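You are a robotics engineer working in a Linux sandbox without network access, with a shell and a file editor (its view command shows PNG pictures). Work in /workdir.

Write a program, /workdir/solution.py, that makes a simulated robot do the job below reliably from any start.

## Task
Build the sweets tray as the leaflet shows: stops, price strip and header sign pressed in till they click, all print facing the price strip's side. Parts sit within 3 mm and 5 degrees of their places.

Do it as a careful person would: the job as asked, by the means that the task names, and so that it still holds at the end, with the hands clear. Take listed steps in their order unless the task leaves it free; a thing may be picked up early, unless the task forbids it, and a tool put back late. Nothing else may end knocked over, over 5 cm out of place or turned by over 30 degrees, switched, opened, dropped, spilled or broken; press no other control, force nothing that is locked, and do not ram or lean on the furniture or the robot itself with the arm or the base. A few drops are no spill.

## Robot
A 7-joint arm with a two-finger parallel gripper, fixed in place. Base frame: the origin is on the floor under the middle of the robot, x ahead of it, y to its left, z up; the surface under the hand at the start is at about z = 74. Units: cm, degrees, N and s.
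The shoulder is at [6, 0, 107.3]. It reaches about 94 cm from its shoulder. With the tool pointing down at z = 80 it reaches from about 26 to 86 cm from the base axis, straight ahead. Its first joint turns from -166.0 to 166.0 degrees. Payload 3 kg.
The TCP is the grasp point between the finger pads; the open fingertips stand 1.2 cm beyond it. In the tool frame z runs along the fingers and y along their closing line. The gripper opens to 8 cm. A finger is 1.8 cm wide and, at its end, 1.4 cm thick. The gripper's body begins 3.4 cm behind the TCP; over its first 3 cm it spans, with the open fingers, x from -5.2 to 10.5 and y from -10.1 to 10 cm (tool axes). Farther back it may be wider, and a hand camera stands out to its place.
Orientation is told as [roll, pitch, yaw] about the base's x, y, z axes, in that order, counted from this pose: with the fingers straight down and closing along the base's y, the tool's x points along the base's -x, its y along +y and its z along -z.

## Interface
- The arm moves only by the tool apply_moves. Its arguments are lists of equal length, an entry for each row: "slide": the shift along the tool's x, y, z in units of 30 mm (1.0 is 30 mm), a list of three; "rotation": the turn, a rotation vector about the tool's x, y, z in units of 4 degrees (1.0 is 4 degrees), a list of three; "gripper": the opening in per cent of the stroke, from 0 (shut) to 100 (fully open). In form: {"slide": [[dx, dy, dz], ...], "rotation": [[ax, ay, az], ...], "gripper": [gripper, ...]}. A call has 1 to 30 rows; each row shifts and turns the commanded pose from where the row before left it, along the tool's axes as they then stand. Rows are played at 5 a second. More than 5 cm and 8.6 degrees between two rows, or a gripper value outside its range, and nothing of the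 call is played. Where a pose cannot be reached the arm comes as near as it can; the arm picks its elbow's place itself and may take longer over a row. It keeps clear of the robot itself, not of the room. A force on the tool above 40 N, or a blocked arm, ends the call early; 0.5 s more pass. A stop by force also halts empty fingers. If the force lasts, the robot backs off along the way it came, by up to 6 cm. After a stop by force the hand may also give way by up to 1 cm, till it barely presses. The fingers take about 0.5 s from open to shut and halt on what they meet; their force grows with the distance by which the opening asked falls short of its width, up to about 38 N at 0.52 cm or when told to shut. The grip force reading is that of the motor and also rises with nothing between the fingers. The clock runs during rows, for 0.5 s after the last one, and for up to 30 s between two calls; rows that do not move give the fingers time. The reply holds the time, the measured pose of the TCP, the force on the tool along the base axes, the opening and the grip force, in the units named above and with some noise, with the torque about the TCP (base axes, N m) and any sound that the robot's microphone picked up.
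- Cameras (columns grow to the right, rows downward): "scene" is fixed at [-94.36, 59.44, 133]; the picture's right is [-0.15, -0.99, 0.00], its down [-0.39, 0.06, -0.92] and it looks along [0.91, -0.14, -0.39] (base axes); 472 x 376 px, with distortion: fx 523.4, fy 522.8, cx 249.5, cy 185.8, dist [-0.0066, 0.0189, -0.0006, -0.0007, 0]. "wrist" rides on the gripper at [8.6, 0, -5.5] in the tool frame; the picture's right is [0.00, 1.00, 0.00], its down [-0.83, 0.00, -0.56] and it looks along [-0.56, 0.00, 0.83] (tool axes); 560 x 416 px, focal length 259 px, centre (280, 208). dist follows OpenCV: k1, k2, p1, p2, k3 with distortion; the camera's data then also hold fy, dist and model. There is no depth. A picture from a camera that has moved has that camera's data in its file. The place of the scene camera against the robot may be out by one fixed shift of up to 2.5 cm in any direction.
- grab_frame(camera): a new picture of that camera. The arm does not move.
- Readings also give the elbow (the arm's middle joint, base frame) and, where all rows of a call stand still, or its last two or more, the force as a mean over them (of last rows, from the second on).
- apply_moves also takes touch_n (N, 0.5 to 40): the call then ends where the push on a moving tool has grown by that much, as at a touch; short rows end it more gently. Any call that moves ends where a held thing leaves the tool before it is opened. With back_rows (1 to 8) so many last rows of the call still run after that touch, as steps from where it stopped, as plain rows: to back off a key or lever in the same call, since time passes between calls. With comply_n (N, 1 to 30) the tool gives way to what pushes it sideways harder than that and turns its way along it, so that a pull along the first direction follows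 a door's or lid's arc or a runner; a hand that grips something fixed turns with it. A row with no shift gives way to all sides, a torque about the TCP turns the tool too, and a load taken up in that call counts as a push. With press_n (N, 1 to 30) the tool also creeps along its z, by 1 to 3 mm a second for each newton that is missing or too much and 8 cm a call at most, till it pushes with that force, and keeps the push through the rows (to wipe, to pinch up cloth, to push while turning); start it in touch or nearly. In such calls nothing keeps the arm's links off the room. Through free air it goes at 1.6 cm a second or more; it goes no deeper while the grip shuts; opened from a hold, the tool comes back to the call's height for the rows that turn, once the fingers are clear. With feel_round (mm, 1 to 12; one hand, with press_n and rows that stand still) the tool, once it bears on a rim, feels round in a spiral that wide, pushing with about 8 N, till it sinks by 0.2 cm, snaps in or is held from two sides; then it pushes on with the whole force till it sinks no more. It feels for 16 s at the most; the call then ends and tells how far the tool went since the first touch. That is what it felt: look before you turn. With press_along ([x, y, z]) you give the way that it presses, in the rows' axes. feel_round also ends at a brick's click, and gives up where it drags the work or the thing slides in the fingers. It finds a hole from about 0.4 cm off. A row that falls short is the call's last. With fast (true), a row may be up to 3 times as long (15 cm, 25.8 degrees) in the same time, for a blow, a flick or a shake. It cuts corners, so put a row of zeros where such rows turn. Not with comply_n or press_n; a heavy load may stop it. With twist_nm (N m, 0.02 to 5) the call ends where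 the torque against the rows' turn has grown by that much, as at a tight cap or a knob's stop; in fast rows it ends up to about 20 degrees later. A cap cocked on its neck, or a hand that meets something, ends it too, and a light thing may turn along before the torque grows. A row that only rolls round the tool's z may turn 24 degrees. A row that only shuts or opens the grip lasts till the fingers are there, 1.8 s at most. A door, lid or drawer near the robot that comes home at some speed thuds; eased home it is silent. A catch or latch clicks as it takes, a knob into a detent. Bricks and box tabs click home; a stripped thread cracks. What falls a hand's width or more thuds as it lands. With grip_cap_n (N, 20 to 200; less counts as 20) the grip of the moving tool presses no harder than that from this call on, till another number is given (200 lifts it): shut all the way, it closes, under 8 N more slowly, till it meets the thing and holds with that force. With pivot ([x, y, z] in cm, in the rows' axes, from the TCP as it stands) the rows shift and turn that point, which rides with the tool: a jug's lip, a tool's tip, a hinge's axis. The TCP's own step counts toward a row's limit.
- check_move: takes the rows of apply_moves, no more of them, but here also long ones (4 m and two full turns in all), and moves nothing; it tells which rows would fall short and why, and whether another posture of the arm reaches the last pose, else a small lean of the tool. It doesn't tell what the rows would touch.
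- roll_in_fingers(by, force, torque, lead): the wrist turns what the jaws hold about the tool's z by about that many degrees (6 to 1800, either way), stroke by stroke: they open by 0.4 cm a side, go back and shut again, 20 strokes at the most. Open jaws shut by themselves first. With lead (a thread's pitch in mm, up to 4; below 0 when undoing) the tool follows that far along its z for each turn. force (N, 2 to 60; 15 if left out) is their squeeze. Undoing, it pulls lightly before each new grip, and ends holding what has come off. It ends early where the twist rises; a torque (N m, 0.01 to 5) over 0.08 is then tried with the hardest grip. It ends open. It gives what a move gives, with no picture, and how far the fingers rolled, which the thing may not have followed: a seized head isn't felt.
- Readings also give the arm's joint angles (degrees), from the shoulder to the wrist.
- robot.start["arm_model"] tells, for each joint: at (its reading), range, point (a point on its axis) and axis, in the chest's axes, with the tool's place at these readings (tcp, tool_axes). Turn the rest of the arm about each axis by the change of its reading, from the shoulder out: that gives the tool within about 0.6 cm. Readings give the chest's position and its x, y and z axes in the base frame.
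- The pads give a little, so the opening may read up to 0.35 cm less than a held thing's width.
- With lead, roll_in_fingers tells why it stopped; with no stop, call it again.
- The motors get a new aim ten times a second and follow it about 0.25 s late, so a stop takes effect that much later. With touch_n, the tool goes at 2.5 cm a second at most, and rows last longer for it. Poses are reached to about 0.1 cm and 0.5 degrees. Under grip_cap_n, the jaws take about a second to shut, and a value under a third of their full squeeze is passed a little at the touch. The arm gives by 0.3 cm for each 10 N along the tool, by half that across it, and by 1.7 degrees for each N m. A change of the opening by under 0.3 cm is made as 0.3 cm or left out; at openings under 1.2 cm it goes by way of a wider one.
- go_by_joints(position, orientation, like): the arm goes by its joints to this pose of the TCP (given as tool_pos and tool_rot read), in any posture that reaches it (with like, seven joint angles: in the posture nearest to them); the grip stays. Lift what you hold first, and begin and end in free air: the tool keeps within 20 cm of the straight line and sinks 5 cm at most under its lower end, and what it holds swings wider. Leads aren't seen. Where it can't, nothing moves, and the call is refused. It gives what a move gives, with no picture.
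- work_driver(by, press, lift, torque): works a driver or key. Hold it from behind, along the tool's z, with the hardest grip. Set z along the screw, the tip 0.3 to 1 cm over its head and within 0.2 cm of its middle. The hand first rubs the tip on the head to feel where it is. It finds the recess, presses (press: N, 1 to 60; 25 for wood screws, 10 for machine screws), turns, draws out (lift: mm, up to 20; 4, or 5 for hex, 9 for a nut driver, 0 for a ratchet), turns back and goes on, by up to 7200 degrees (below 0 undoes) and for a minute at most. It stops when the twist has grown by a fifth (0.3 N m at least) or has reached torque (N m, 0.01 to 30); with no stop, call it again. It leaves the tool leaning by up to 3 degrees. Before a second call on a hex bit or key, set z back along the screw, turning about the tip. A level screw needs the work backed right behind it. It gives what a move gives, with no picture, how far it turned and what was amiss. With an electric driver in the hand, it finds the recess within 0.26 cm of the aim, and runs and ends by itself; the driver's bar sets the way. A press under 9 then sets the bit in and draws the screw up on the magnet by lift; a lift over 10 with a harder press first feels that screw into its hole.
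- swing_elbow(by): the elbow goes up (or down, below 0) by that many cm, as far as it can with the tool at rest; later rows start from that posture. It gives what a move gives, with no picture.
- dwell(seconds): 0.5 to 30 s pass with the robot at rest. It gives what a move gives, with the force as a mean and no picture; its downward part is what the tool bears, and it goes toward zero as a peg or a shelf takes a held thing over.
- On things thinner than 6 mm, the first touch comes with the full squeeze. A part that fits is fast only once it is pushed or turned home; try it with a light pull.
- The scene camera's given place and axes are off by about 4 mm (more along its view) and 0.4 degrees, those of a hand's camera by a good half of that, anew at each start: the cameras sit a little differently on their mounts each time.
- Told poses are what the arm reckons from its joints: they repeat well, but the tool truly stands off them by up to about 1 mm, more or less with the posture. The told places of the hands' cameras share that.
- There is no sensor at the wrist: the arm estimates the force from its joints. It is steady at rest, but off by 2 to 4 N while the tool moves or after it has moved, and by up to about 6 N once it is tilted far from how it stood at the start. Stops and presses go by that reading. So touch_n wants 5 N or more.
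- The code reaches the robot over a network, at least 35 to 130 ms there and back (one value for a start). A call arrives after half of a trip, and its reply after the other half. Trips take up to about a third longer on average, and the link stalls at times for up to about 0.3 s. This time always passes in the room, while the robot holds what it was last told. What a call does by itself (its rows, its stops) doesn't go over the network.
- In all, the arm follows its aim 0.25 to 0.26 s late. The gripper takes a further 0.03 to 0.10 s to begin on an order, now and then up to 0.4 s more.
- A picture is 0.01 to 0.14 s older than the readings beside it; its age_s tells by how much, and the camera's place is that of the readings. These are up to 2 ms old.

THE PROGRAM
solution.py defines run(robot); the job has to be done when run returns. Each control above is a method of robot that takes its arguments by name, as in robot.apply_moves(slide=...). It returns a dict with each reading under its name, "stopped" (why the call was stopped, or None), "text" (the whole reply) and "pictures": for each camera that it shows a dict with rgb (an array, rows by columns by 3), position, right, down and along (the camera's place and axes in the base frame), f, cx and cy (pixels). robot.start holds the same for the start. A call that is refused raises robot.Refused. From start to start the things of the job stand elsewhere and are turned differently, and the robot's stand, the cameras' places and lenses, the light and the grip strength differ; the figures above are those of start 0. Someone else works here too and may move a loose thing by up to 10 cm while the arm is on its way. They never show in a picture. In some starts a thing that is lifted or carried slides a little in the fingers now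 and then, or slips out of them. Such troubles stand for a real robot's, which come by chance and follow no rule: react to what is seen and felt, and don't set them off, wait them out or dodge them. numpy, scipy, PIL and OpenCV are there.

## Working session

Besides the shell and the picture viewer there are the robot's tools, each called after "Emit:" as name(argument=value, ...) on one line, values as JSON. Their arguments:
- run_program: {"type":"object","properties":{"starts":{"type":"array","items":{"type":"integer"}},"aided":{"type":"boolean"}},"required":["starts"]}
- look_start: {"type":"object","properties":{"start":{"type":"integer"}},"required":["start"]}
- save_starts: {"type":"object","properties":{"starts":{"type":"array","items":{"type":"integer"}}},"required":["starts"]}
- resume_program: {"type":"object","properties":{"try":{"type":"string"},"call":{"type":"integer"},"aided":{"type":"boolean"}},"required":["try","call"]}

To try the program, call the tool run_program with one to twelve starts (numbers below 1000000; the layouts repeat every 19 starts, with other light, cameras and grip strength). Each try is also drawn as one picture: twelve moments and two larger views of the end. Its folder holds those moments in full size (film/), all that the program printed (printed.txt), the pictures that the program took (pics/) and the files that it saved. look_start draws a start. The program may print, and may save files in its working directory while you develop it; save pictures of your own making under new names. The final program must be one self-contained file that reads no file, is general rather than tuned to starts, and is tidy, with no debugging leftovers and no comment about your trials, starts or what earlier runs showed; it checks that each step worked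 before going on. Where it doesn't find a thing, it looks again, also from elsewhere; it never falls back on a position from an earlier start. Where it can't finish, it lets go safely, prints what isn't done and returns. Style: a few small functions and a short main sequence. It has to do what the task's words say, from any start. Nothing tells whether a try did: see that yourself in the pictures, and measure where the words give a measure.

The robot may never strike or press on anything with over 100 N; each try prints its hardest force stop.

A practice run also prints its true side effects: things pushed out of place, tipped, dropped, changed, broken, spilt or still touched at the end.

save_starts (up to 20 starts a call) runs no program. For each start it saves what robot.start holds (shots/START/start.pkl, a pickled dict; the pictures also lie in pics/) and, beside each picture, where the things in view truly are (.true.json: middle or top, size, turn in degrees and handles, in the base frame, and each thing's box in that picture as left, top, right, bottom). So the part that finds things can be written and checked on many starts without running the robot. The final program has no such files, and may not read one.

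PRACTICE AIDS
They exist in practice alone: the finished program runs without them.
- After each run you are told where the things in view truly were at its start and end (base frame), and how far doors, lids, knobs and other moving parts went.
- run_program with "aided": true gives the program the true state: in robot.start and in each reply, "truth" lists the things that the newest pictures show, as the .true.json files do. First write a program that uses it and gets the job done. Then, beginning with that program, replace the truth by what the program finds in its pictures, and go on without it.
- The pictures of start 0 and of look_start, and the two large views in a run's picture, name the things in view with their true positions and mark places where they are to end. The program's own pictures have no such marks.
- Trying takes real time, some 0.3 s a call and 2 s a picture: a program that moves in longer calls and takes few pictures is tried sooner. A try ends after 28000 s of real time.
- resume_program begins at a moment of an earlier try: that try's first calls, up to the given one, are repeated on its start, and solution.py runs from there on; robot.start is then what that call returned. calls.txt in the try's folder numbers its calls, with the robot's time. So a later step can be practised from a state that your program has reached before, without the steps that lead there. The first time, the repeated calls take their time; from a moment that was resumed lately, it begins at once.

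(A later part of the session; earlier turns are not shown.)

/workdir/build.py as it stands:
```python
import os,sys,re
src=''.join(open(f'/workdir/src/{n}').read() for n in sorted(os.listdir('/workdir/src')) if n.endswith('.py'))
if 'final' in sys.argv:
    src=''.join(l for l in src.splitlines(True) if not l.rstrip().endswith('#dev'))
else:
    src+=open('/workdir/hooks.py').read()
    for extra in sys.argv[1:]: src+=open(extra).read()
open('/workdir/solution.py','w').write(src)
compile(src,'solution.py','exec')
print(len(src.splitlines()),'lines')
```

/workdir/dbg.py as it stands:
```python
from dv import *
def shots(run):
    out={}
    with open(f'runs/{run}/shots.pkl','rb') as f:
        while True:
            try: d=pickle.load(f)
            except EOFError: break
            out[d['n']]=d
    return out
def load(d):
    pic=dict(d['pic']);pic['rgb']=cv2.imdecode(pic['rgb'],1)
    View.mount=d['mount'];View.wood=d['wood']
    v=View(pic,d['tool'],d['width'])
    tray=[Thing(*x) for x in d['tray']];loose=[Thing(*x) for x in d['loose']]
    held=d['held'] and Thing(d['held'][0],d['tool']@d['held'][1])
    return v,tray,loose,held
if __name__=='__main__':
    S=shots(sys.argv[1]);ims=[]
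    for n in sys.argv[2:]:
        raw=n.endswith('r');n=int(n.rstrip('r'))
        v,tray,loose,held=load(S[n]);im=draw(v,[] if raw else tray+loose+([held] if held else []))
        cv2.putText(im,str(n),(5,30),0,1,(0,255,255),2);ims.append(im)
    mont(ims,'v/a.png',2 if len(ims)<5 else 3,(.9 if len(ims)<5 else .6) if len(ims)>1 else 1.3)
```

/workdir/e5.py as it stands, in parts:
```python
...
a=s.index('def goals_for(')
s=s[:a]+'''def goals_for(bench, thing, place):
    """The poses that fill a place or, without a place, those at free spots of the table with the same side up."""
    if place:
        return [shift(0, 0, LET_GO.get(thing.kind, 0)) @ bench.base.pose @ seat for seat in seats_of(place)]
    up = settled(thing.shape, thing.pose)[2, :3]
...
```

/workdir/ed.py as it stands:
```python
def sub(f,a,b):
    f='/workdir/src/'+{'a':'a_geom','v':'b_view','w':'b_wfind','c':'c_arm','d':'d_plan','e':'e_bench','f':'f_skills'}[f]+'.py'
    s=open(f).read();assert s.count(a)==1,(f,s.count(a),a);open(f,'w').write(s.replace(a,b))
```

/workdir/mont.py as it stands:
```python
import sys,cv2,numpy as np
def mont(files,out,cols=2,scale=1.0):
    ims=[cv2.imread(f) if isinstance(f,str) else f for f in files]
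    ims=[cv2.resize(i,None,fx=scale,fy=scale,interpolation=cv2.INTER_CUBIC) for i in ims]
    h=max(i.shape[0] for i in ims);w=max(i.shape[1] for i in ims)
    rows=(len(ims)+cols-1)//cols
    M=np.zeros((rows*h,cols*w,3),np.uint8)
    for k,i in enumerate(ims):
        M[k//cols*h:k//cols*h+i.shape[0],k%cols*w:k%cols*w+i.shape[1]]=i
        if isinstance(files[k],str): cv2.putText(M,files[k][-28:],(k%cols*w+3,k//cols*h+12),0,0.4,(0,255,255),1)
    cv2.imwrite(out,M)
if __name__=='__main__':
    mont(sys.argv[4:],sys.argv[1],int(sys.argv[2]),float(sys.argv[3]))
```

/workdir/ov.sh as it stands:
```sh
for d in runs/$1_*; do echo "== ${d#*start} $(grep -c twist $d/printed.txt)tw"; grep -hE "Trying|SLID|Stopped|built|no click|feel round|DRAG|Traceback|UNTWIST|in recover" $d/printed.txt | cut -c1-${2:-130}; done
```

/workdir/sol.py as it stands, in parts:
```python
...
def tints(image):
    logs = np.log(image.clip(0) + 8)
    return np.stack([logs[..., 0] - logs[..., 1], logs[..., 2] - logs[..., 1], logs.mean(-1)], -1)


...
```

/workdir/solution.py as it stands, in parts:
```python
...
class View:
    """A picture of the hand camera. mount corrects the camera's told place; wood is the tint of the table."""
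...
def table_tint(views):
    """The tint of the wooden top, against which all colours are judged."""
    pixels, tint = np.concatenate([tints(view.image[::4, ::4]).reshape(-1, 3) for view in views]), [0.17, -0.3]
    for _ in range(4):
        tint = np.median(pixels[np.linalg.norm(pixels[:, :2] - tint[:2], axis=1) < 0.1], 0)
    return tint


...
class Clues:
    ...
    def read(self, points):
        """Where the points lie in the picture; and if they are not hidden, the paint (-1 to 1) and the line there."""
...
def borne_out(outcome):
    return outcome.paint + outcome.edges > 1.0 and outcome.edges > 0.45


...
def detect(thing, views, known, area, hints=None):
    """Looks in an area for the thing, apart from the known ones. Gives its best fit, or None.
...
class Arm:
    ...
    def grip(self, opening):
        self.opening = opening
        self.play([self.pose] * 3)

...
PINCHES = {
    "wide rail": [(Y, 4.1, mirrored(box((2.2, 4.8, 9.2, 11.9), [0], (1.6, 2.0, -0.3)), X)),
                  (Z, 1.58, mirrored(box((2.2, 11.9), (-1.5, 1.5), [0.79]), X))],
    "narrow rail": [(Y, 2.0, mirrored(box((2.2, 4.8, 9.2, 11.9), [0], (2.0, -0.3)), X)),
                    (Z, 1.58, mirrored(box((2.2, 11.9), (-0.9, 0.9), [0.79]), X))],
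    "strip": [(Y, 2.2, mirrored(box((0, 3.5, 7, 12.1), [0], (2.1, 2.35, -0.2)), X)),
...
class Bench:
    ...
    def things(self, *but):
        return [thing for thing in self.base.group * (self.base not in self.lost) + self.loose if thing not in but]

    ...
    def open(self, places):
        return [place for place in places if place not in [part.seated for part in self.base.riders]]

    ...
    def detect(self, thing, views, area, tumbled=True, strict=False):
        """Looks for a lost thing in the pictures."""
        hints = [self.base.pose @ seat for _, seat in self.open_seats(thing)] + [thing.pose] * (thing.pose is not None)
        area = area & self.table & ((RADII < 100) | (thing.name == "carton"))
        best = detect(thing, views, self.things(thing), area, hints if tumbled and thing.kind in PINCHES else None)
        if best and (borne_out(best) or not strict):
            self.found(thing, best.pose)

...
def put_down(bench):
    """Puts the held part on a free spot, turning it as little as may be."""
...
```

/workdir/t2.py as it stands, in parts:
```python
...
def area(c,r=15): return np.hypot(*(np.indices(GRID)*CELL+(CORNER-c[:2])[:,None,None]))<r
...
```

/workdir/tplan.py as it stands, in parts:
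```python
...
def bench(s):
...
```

```bash
cd /workdir; sh ov.sh 033 150; cat t17.py; grep -h "real time" runs/033_*/printed.txt | cut -d']' -f2 | tr '\n' ';'
```

```text
== 1934 6tw
The tray is built.
== 4012 6tw
[  985 p119]   feel round [-1.2, -1.0, 0.9] ['stopped in row 4: it sank and bears again, or is held from two sides; the commanded pose is now the meas
The tray is built.
== 4013 6tw
Trying again: the stop is not where it was.
Trying again: the arm was stopped on its way (stopped in row 16: the held thing left the tool; the commanded pose is now the measured one).
The tray is built.
== 4014 6tw
The tray is built.
== 4015 11tw
Trying again: the pusher is not where it was.
[  663 p92] DRAG stop [ 33.9  52.5  74.5 -39.5   0.    1.   -0.1] [ 61.87  58.52  76.15  -0.     0.   -89.87] [-0.3  -0.85  1.67] [-4.33  2.5   0.  ]
The tray is built.
== 4016 14tw
Trying again: the pusher is not where it was.
Trying again: the arm was stopped on its way (stopped in row 11: the held thing left the tool; the commanded pose is now the measured one).
[  875 p119] DRAG stop [ 45.8  77.1  74.5 176.4   0.    1.   -0.1] [62.5  87.56 76.79 32.    0.12 90.21] [0.67 0.61 2.32] [-4.33 -2.5   0.  ]
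[  995 p131]   in hand [-0.1   0.03  0.05  0.2   0.35 -0.15] [0.93 0.84 0.81 0.6 ] ('SLID', array([0.99, 0.91, 0.82, 0.7 ])) w 4.9 err [ 0.1 -0.1 -0.2
[ 1214 p156]   in hand [ 0.14 -0.01  0.5   0.01 -0.22  0.06] [0.4  0.47 0.47 0.21] ('SLID', array([0.86, 0.84, 0.69, 0.59])) w 4.52 err [ 0.  -0.1  0.
The tray is built.
== 4017 9tw
Trying again: the wide rail did not come up.
[  495 p69]   in hand [-0.04 -0.07  1.42 -0.08 -0.14 -0.  ] [0.63 0.9  0.3  0.36] ('SLID', array([1.05, 0.96, 0.73, 0.77])) w 0.22 err [ 0.  -0.1  0. 
[  798 p104]   in hand [-0.06 -0.04  1.98  0.08 -0.43  0.01] [0.54 0.72 0.45 0.28] ('SLID', array([1.04, 0.93, 0.9 , 0.74])) w 0.29 err [-0.1  0.   0.
The tray is built.
== 4018 9tw
Trying again: the wide rail is not where it was.
[  696 p95]   in hand [-0.01  0.06  0.13 -0.15 -0.12  0.16] [0.81 0.95 0.63 0.48] ('SLID', array([0.83, 0.96, 0.77, 0.54])) w 0.34 err [ 0.   0.  -0.2
[  770 p103]   in hand [-0.4   0.07  0.46 -0.09 25.57 -0.12] [0.44 0.8  0.33 0.22] ('SLID', array([1.  , 0.99, 0.9 , 0.81])) w 4.87 err [ 0.2 -0.1  0.
Trying again: the stop is not where it was.
Trying again: the arm was stopped on its way (stopped in row 5: the held thing left the tool; the commanded pose is now the measured one).
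[ 1074 p139] TROUBLE in recover down(bench, poses[costs.argmin()])
The tray is built.
== 4019 5tw
The tray is built.
== 4020 5tw
Trying again: the pusher is not where it was.
[  265 p43]   in hand [-0.04  0.03  0.94 -0.08 -0.21 -0.06] [0.7  0.59 0.62 0.48] ('SLID', array([1.11, 0.91, 0.87, 0.81])) w 0.51 err [-0.1  0.   0. 
Trying again: the stop did not come up.
[  785 p106] DRAG stop [33.8 49.1 74.5 11.5 -0.  -1.  -0.1] [ 59.49  55.3   76.9   -0.     0.   180.96] [ 0.27 -1.42  2.42] [-5.  0.  0.]
The tray is built.
== 4021 10tw
Trying again: the wide rail is not where it was.
The tray is built.
== 4022 6tw
Trying again: the hand met something on its way to the stop.
Trying again: the stop is not where it was.
The tray is built.
from dbg import *
import glob,os
ims=[]
for r in sorted(glob.glob('runs/019_*'))[:6]:
    S=shots(os.path.basename(r));N=max(S)
    base=S[N]['tray'][0][1]
    vs=[load(S[n])[0] for n in range(N-3,N+1)]
    side=[(v.pose[:3,3]-base[:3,3])@base[:3,1] for v in vs]
    for k in (np.argmin(side),np.argmax(side)):
        ims.append(cv2.resize(vs[k].image.clip(0,255).astype(np.uint8),None,fx=.75,fy=.75,interpolation=cv2.INTER_AREA))
cv2.imwrite('v/a.png',np.vstack([np.hstack(ims[i:i+4]) for i in range(0,len(ims),4)])[...,::-1])
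 real time 1339 cpu 119; real time 1433 cpu 109; real time 1565 cpu 137; real time 1269 cpu 96; real time 1403 cpu 114; real time 1653 cpu 160; real time 1345 cpu 108; real time 1583 cpu 139; real time 1239 cpu 102; real time 1535 cpu 129; real time 1425 cpu 118; real time 1333 cpu 102;
```

```bash
cd /workdir && f(){ echo "== $1"; grep -vE "travel|^ *$|twist" runs/033_start$1/printed.txt | grep -B$3 -A$4 -m1 "$2" | cut -c1-190; }; f 4017 "did not come" 3 7; f 4020 "did not come" 3 5; f 4018 "stop is not where" 6 1;  f 4018 "in recover" 6 10; f 4022 "met something" 3 12; f 4012 "feel round" 7 4
```

```text
== 4017
[   99 p16] MOVE wide rail [ 30.5  26.   74.8 -46.9   0.   -0.    1. ] cost 7.3 grip [-2.2  0.   2. ] 4.1 lean 16 skew (0, 0) ('wide rail', 0, -6.15, 0)
[  125 p18]   gripped 4.08 4.1 30.3 [-0.5, -0.6, 0.3] [ 0.02 -0.02 -0.06 -0.23  0.31 -0.24]
[  127 p18] TROUBLE  ['stopped in row 6: the held thing left the tool; the commanded pose is now the measured one']
Trying again: the wide rail did not come up.
[  127 p18] LOST wide rail
[  152 p22]   detect wide rail 19 [2.89 0.97 0.92]
[  152 p22]   found wide rail [ 30.4  25.9  74.8 -46.5   0.    0.    1. ] None err [ 0.  -0.1  0. ] tilt 0/0
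[  152 p22] LOST wide rail
[  177 p26]   detect wide rail 19 [2.84 0.94 0.91]
[  177 p26]   found wide rail [ 30.4  26.   74.8 -46.6   0.    0.    1. ] None err [0. 0. 0.] tilt 0/0
[  177 p26] MOVE wide rail [ 30.4  26.   74.8 -46.6   0.    0.    1. ] cost 7.3 grip [-2.2  0.   2. ] 4.1 lean 16 skew (0, 0) ('wide rail', 0, -6.15, 0)
== 4020
[  590 p83] MOVE stop [  32.3   48.4   74.5 -152.9    0.     1.    -0.1] cost 20.4 grip [0.   1.33 3.2 ] 5.0 lean 2 skew (0, 0) ('stage', array([ 0.  ,  0.99, -0.13]))
[  608 p85]   gripped 4.86 5.0 39.9 [0.8, -0.3, 1.0] [ 0.01  0.05 -0.11  0.1  -0.34 -0.01]
[  609 p85] TROUBLE  ['stopped in row 6: the held thing left the tool; the commanded pose is now the measured one']
Trying again: the stop did not come up.
[  609 p85] LOST stop
[  640 p89]   detect stop 21 [2.89 0.95 0.93]
[  640 p89]   found stop [33.7 49.1 74.5 11.6 -0.  -1.  -0.1] None err [-0.1 -0.1  0. ] tilt 98/97
[  640 p89] LOST stop
[  666 p93]   detect stop 22 [2.87 0.96 0.91]
== 4018
[  770 p103]   in hand [-0.4   0.07  0.46 -0.09 25.57 -0.12] [0.44 0.8  0.33 0.22] ('SLID', array([1.  , 0.99, 0.9 , 0.81])) w 4.87 err [ 0.2 -0.1  0. ] tilt 25/25
[  774 p103]   set down True [5.5, -0.9, 0.0] 0.13
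[  778 p103]   found stop [14.5 67.5 76.3 90.   0.   0.   1. ] None err [-0.3  0.  -2.6] tilt 0/25
[  778 p104]   see stop show 0.72 paint 0.44 edges 0.26 moved 0.32 0.1 True err [ 2.  -0.1  1.8] tilt 0/97
[  778 p104] LOST stop
[  778 p104] TROUBLE  []
Trying again: the stop is not where it was.
[  801 p108]   detect stop 19 [2.82 0.95 0.88]
== 4018
[ 1051 p135]   inserted left 0.01 False [ 0.02  0.01  0.01  0.03 -0.14  0.  ] [-1.9, -1.7, 6.8] []
[ 1055 p136]   check blue tag [ 0.01  0.04  0.05 -0.02  0.    0.18] [2.77 0.86 0.92] [2.3  0.36 0.94]
[ 1055 p136] MOVE yellow tag [ 59.3  10.2  75.8 137.9   0.    0.    1. ] cost 4.4 grip [0.  0.  3.2] 4.6 lean 0 skew (0, 0) ('yellow tag', -7.0, -9.6, 0.8)
[ 1067 p138]   gripped 4.54 4.6 36.9 [-0.2, -0.7, 1.4] [ 0.05  0.03  0.04  0.    0.1  -0.29]
[ 1070 p138] TROUBLE  ['stopped in row 5: the held thing left the tool; the commanded pose is now the measured one']
Trying again: the arm was stopped on its way (stopped in row 5: the held thing left the tool; the commanded pose is now the measured one).
[ 1074 p139] TROUBLE in recover down(bench, poses[costs.argmin()])
    ~~~~~~~~^^^^^^^^^^^^^^^^^^^^^^^^^^^^^^
  File "solution.py", line 1542, in set_down
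    bench.look()
    ~~~~~~~~~~^^
  File "solution.py", line 1442, in look
    raise Trouble(f"the {self.held.name} slipped out")
<run_path>.Trouble: the yellow tag slipped out
[ 1074 p139] LOST yellow tag
[ 1106 p143]   detect yellow tag 16 [2.88 0.97 0.91]
[ 1106 p143]   found yellow tag [ 59.5  10.1  75.8 136.6   0.    0.    1. ] None err [ 0.  -0.2  0. ] tilt 0/0
== 4022
[  604 p83]   check stop [ 0.04  0.02  0.01 -0.   -0.    0.1 ] [2.86 0.96 0.9 ] [2.86 0.96 0.9 ]
[  604 p83] MOVE stop [ 12.9  68.3  74.5 171.1  -0.    1.   -0.1] cost 17.9 grip [0.   0.87 1.  ] 5.0 lean 2 skew (0, 0) ('stage', array([ 0.  ,  0.99, -0.13]))
[  626 p84] TROUBLE  ["stopped in row 18: the force on the tool changed by as much as was asked; the commanded pose now lies on the row's line, as far along as the tool got"]
Trying again: the hand met something on its way to the stop.
[  629 p84] MOVE stop [ 12.9  68.3  74.5 171.3  -0.    1.   -0.1] cost 17.9 grip [0.   0.87 1.  ] 5.0 lean 2 skew (0, 0) ('stage', array([ 0.  ,  0.99, -0.13]))
[  640 p85]   see stop show 0.58 paint 0.01 edges 0.14 moved 0.28 0.8 True err [ 4.7 -2.   0. ] tilt 98/97
[  640 p85] LOST stop
[  640 p85] TROUBLE  []
Trying again: the stop is not where it was.
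[  666 p89]   detect stop 19 [2.89 0.95 0.94]
[  666 p89]   found stop [  7.9  70.4  74.5 -16.6  -0.   -1.   -0.1] None err [0. 0. 0.] tilt 98/97
[  666 p89] LOST stop
[  689 p93]   detect stop 19 [2.9  0.96 0.94]
[  689 p93]   found stop [  7.9  70.4  74.5 -16.6  -0.   -1.   -0.1] None err [0. 0. 0.] tilt 98/97
[  689 p93] MOVE stop [  7.9  70.4  74.5 -16.6  -0.   -1.   -0.1] cost 17.9 grip [ 0.   -0.87  1.  ] 5.0 lean 2 skew (0, 0) ('stage', array([ 0.  , -0.99, -0.13]))
[  712 p95]   gripped 4.93 5.0 32.3 [-0.2, 2.1, -0.9] [ 0.08  0.1   0.06 -0.    0.03  0.09]
== 4012
[  937 p115]   check yellow tag [ 0.   -0.02  0.01 -0.   -0.   -0.1 ] [2.83 0.88 0.95] [2.1  0.47 0.62]
[  937 p115] MOVE green tag [ 64.9  10.2  75.8 107.6   0.   -0.    1. ] cost 4.2 grip [0.  0.  3.2] 4.6 lean 0 skew (0, 0) ('green tag', 0.0, -9.6, 0.8)
[  958 p117]   gripped 4.52 4.6 33.9 [1.1, 0.1, -0.3] [ 0.07 -0.01 -0.02 -0.2   0.11 -0.04]
[  972 p118]   in hand [ 0.03 -0.02  0.04  0.07 -0.05 -0.02] [1.23 0.98 0.91 0.87]  w 4.52 err [ 0.  -0.1  0. ] tilt 0/0
[  976 p119]   in hand [-0.01 -0.02  0.05  0.05 -0.57  0.  ] [1.12 0.93 0.84 0.78]  w 4.52 err [-0.1  0.  -0.1] tilt 1/0
[  979 p119]   aimed [ 0.08  0.06  0.09 -0.32 -0.06  0.24]
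[  982 p119]   inserted left 0.76 True [ 0.02 -0.09  0.76 -0.52 -0.16  0.04] [-3.5, -3.0, 1.5] ["stopped in row 12: the force on the tool changed by as much as was asked; the commanded pose 
[  985 p119]   feel round [-1.2, -1.0, 0.9] ['stopped in row 4: it sank and bears again, or is held from two sides; the commanded pose is now the measured one']
[  985 p119]   then left -0.0
[  988 p120]   check green tag [ 0.01 -0.03 -0.02 -0.    0.    0.66] [2.88 0.93 0.95] [2.07 0.44 0.63]
[  988 p120] MOVE blue tag [ 25.1  36.9  75.8 -85.   -0.   -0.    1. ] cost 5.8 grip [0.  0.  3.2] 4.6 lean 0 skew (0, 0) ('blue tag', 7.0, -9.6, 0.8)
[ 1001 p122]   gripped 4.52 4.6 34.8 [-0.9, -0.5, -2.0] [-0.05 -0.03  0.05  0.1  -0.1   0.02]
```

```bash
cd /workdir && python - <<'E'
from ed import sub
sub('f','''    arm = bench.arm
    if bench.held and arm.width > 0.1:
        try:
            return put_down(bench)
''','''    arm = bench.arm
    if bench.held:
        arm.grip(0)
    if bench.held and arm.width > 0.1:
        try:
            return put_down(bench)
''')
sub('e','''        View.wood = table_tint(views)
''','''        View.mount, View.wood = np.eye(4), table_tint(views)
''')
sub('e','''        best = detect(thing, views, self.things(thing), area, hints if tumbled and thing.kind in PINCHES else None)
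        if best and (borne_out(best) or not strict):
''','''        hints = hints if tumbled and thing.kind in PINCHES else None
        best = views and area.any() and detect(thing, views, self.things(thing), area, hints)
        if best and (borne_out(best) or not strict):
''')
E
python build.py final; awk 'length>120' solution.py; python -m pyflakes solution.py 2>&1 | head; python - <<'E'
import ast,re,collections
s=open('/workdir/solution.py').read();T=ast.parse(s)
words=collections.Counter(re.findall(r'\w+',s))
for n in ast.walk(T):
    if isinstance(n,(ast.FunctionDef,ast.ClassDef)) and words[n.name]<2: print('unused def',n.name)
    if isinstance(n,ast.FunctionDef):
        st={x.id for x in ast.walk(n) if isinstance(x,ast.Name) and isinstance(x.ctx,ast.Store)}|{a.arg for a in n.args.args}
        ld={x.id for x in ast.walk(n) if isinstance(x,ast.Name) and isinstance(x.ctx,ast.Load)}
        if st-ld-{'_','self'}: print(n.name,st-ld)
        if n.end_lineno-n.lineno>27: print('long',n.name,n.end_lineno-n.lineno)
for n in T.body:
    if isinstance(n,ast.Assign):
        for x in ast.walk(n):
            if isinstance(x,ast.Name) and isinstance(x.ctx,ast.Store) and words[x.id]<2: print('unused',x.id)
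E
grep -nE "log\(|#dev|truth|open\(" solution.py | grep -v "np.log\|self.open\|bench.open\|def open"; grep -n "^ *#" solution.py
```

```text
1826 lines
        return pixels[..., 0] + 1j * pixels[..., 1], values[..., 0] * seen, (values[..., 1] + 1j * values[..., 2]) * seen
python3.13: No module named pyflakes
long align 29
votes {'layer'}
long take 34
long insert 33
long way 29
28:# What a failed step raises; a picture that makes no sense can also break off a fit.
32:# ---------------------------------------------------------------- poses and convex solids
195:# ---------------------------------------------------------------- the parts
256:# ---------------------------------------------------------------- pictures
388:# How far a thing may give in a fit: along x, y, z (cm) and about them (degrees).
396:# How far from an edge its line is looked for, round by round (cm).
431:# ---------------------------------------------------------------- finding things
433:# Hues as (log red/green, log blue/green) against the table top, and the brightness bands of the greys.
443:# Where a thing shows its paint, if not all over.
468:    # In dim light a white face takes on much of the table's hue.
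786:# ---------------------------------------------------------------- the arm
976:# ---------------------------------------------------------------- grips and room for the hand
995:# Where each part can be pinched: the closing axis, the width there, and places for the TCP.
1210:# ---------------------------------------------------------------- keeping track of the table
1212:# The leaflet's steps: for each part its name, its seat's x and y on the base, and its height over the deck.
1465:# ---------------------------------------------------------------- handling the parts
1467:# The strip is let go on its pins, as the fingers find no room lower down.
1678:# ---------------------------------------------------------------- the order of the work
```

```bash
cd /workdir && python - <<'E'
from ed import sub
sub('w','''        seen = local[..., 2] < values[..., 3]
        return pixels[..., 0] + 1j * pixels[..., 1], values[..., 0] * seen, (values[..., 1] + 1j * values[..., 2]) * seen
''','''        values *= local[..., 2:] < values[..., 3:]
        return pixels[..., 0] + 1j * pixels[..., 1], values[..., 0], values[..., 1] + 1j * values[..., 2]
''')
E
cat > t29.py <<'E'
from dv import *
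import os
R=[];ims={}
for f in sorted(glob.glob('shots/3*/start.pkl')):
    st=pickle.load(open(f,'rb'));im=st['pictures']['wrist']['rgb'];n=int(f.split('/')[1]);ims[n]=im
    class V: image=cv2.GaussianBlur(im.astype(np.float32),(0,0),.6)
    try: w=table_tint([V])
    except Exception: w=np.zeros(3)
    g=im.astype(np.float32).mean(2);hp=g-cv2.GaussianBlur(g,(0,0),1.2)
    fing=tints(V.image[330:400,60:130]).reshape(-1,3)
    R.append([n,*w,np.median(np.abs(hp)),np.percentile(np.abs(hp),99.5)/np.median(g)*100,(im.max(2)>250).mean(),np.median(g)])
R=np.array(R);R=R[np.isfinite(R).all(1)]
names='red blue light noise sharp clip median'.split();pick=[]
for k,nm in enumerate(names):
    o=R[np.argsort(R[:,k+1])];print(nm,[(int(r[0]),round(r[k+1],2)) for r in o[:3]],np.median(R[:,k+1]).round(2),[(int(r[0]),round(r[k+1],2)) for r in o[-3:]])
    pick+=[int(o[0,0]),int(o[1,0]),int(o[-1,0]),int(o[-2,0])]
pick=list(dict.fromkeys(pick));L=[]
for n in pick:
    im=ims[n][::-1,::-1,::-1].copy();cv2.putText(im,f'{n} L{n%19}',(5,40),0,1.3,(0,255,255),3);L.append(im)
mont(L,'v/a.png',6,.5)
E
python t29.py 2>&1 | sed 's/np.float64//g'
```

```text
red [(3072, (0.06)), (3091, (0.08)), (3074, (0.09))] 0.15 [(3034, (0.2)), (3016, (0.21)), (3011, (0.21))]
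blue [(3034, (-0.34)), (3058, (-0.33)), (3009, (-0.33))] -0.26 [(3093, (-0.19)), (3060, (-0.19)), (3072, (-0.19))]
light [(3051, (4.57)), (3064, (4.59)), (3048, (4.6))] 4.84 [(3000, (5.08)), (3045, (5.09)), (3073, (5.17))]
noise [(3032, (0.57)), (3060, (0.58)), (3072, (0.62))] 0.93 [(3036, (1.67)), (3056, (1.71)), (3082, (1.85))]
sharp [(3098, (10.81)), (3063, (11.66)), (3069, (11.81))] 21.65 [(3054, (42.05)), (3081, (42.08)), (3065, (42.28))]
clip [(3002, (0.0)), (3001, (0.0)), (3005, (0.0))] 0.0 [(3041, (0.01)), (3034, (0.04)), (3073, (0.05))]
median [(3074, (95.33)), (3014, (95.67)), (3081, (95.67))] 119.17 [(3045, (157.33)), (3085, (159.33)), (3000, (160.33))]
```

View /workdir/v/a.png

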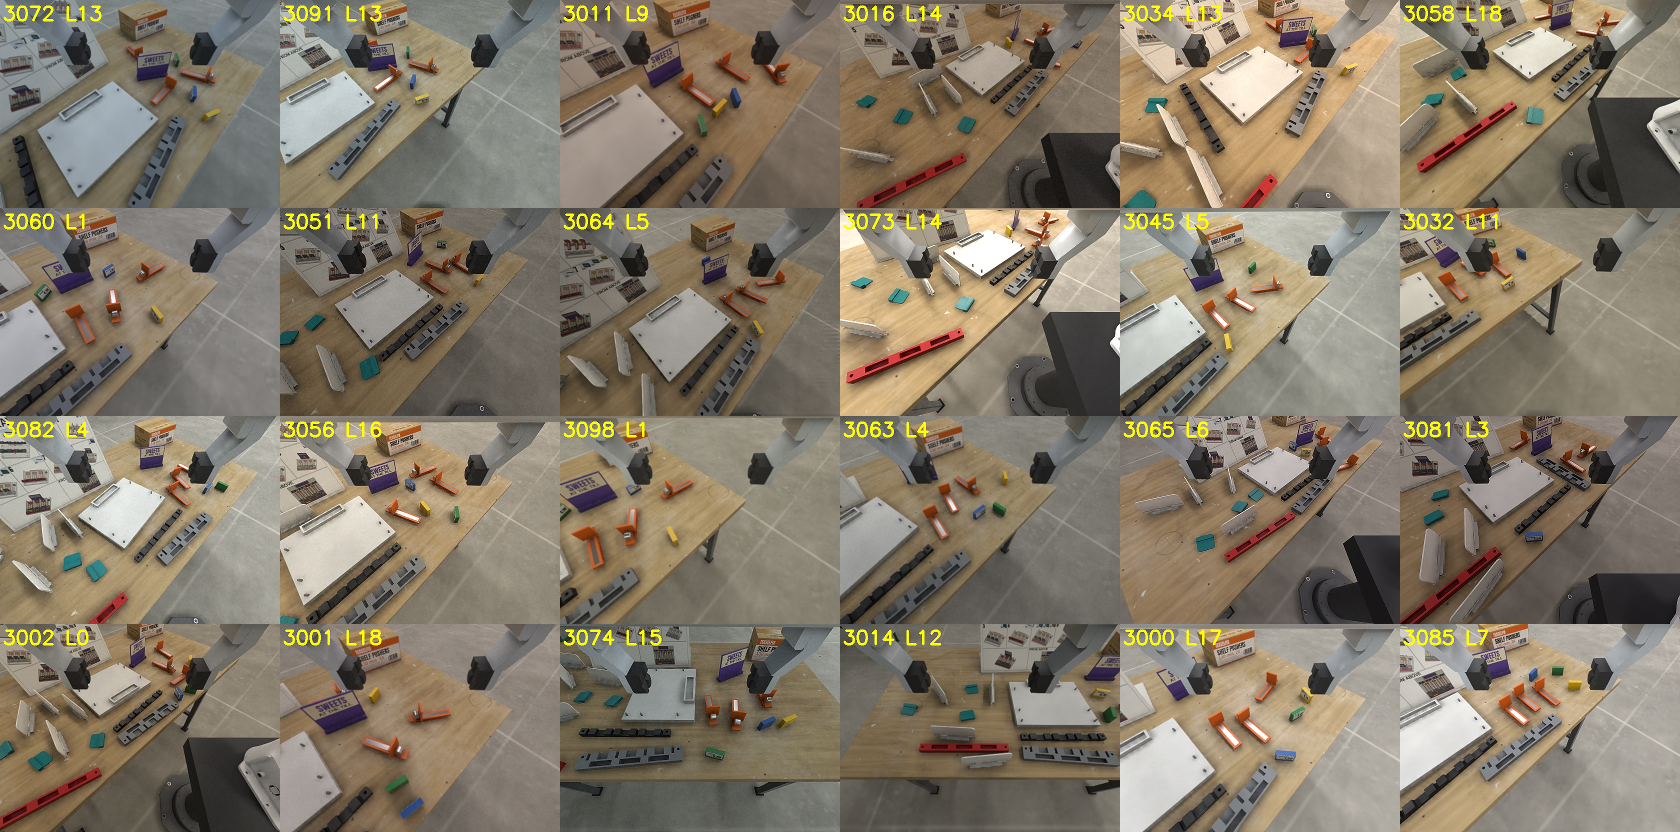

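```bash
cd /workdir && cp -r src old/src_034 && python build.py
```

```text
1897 lines
```

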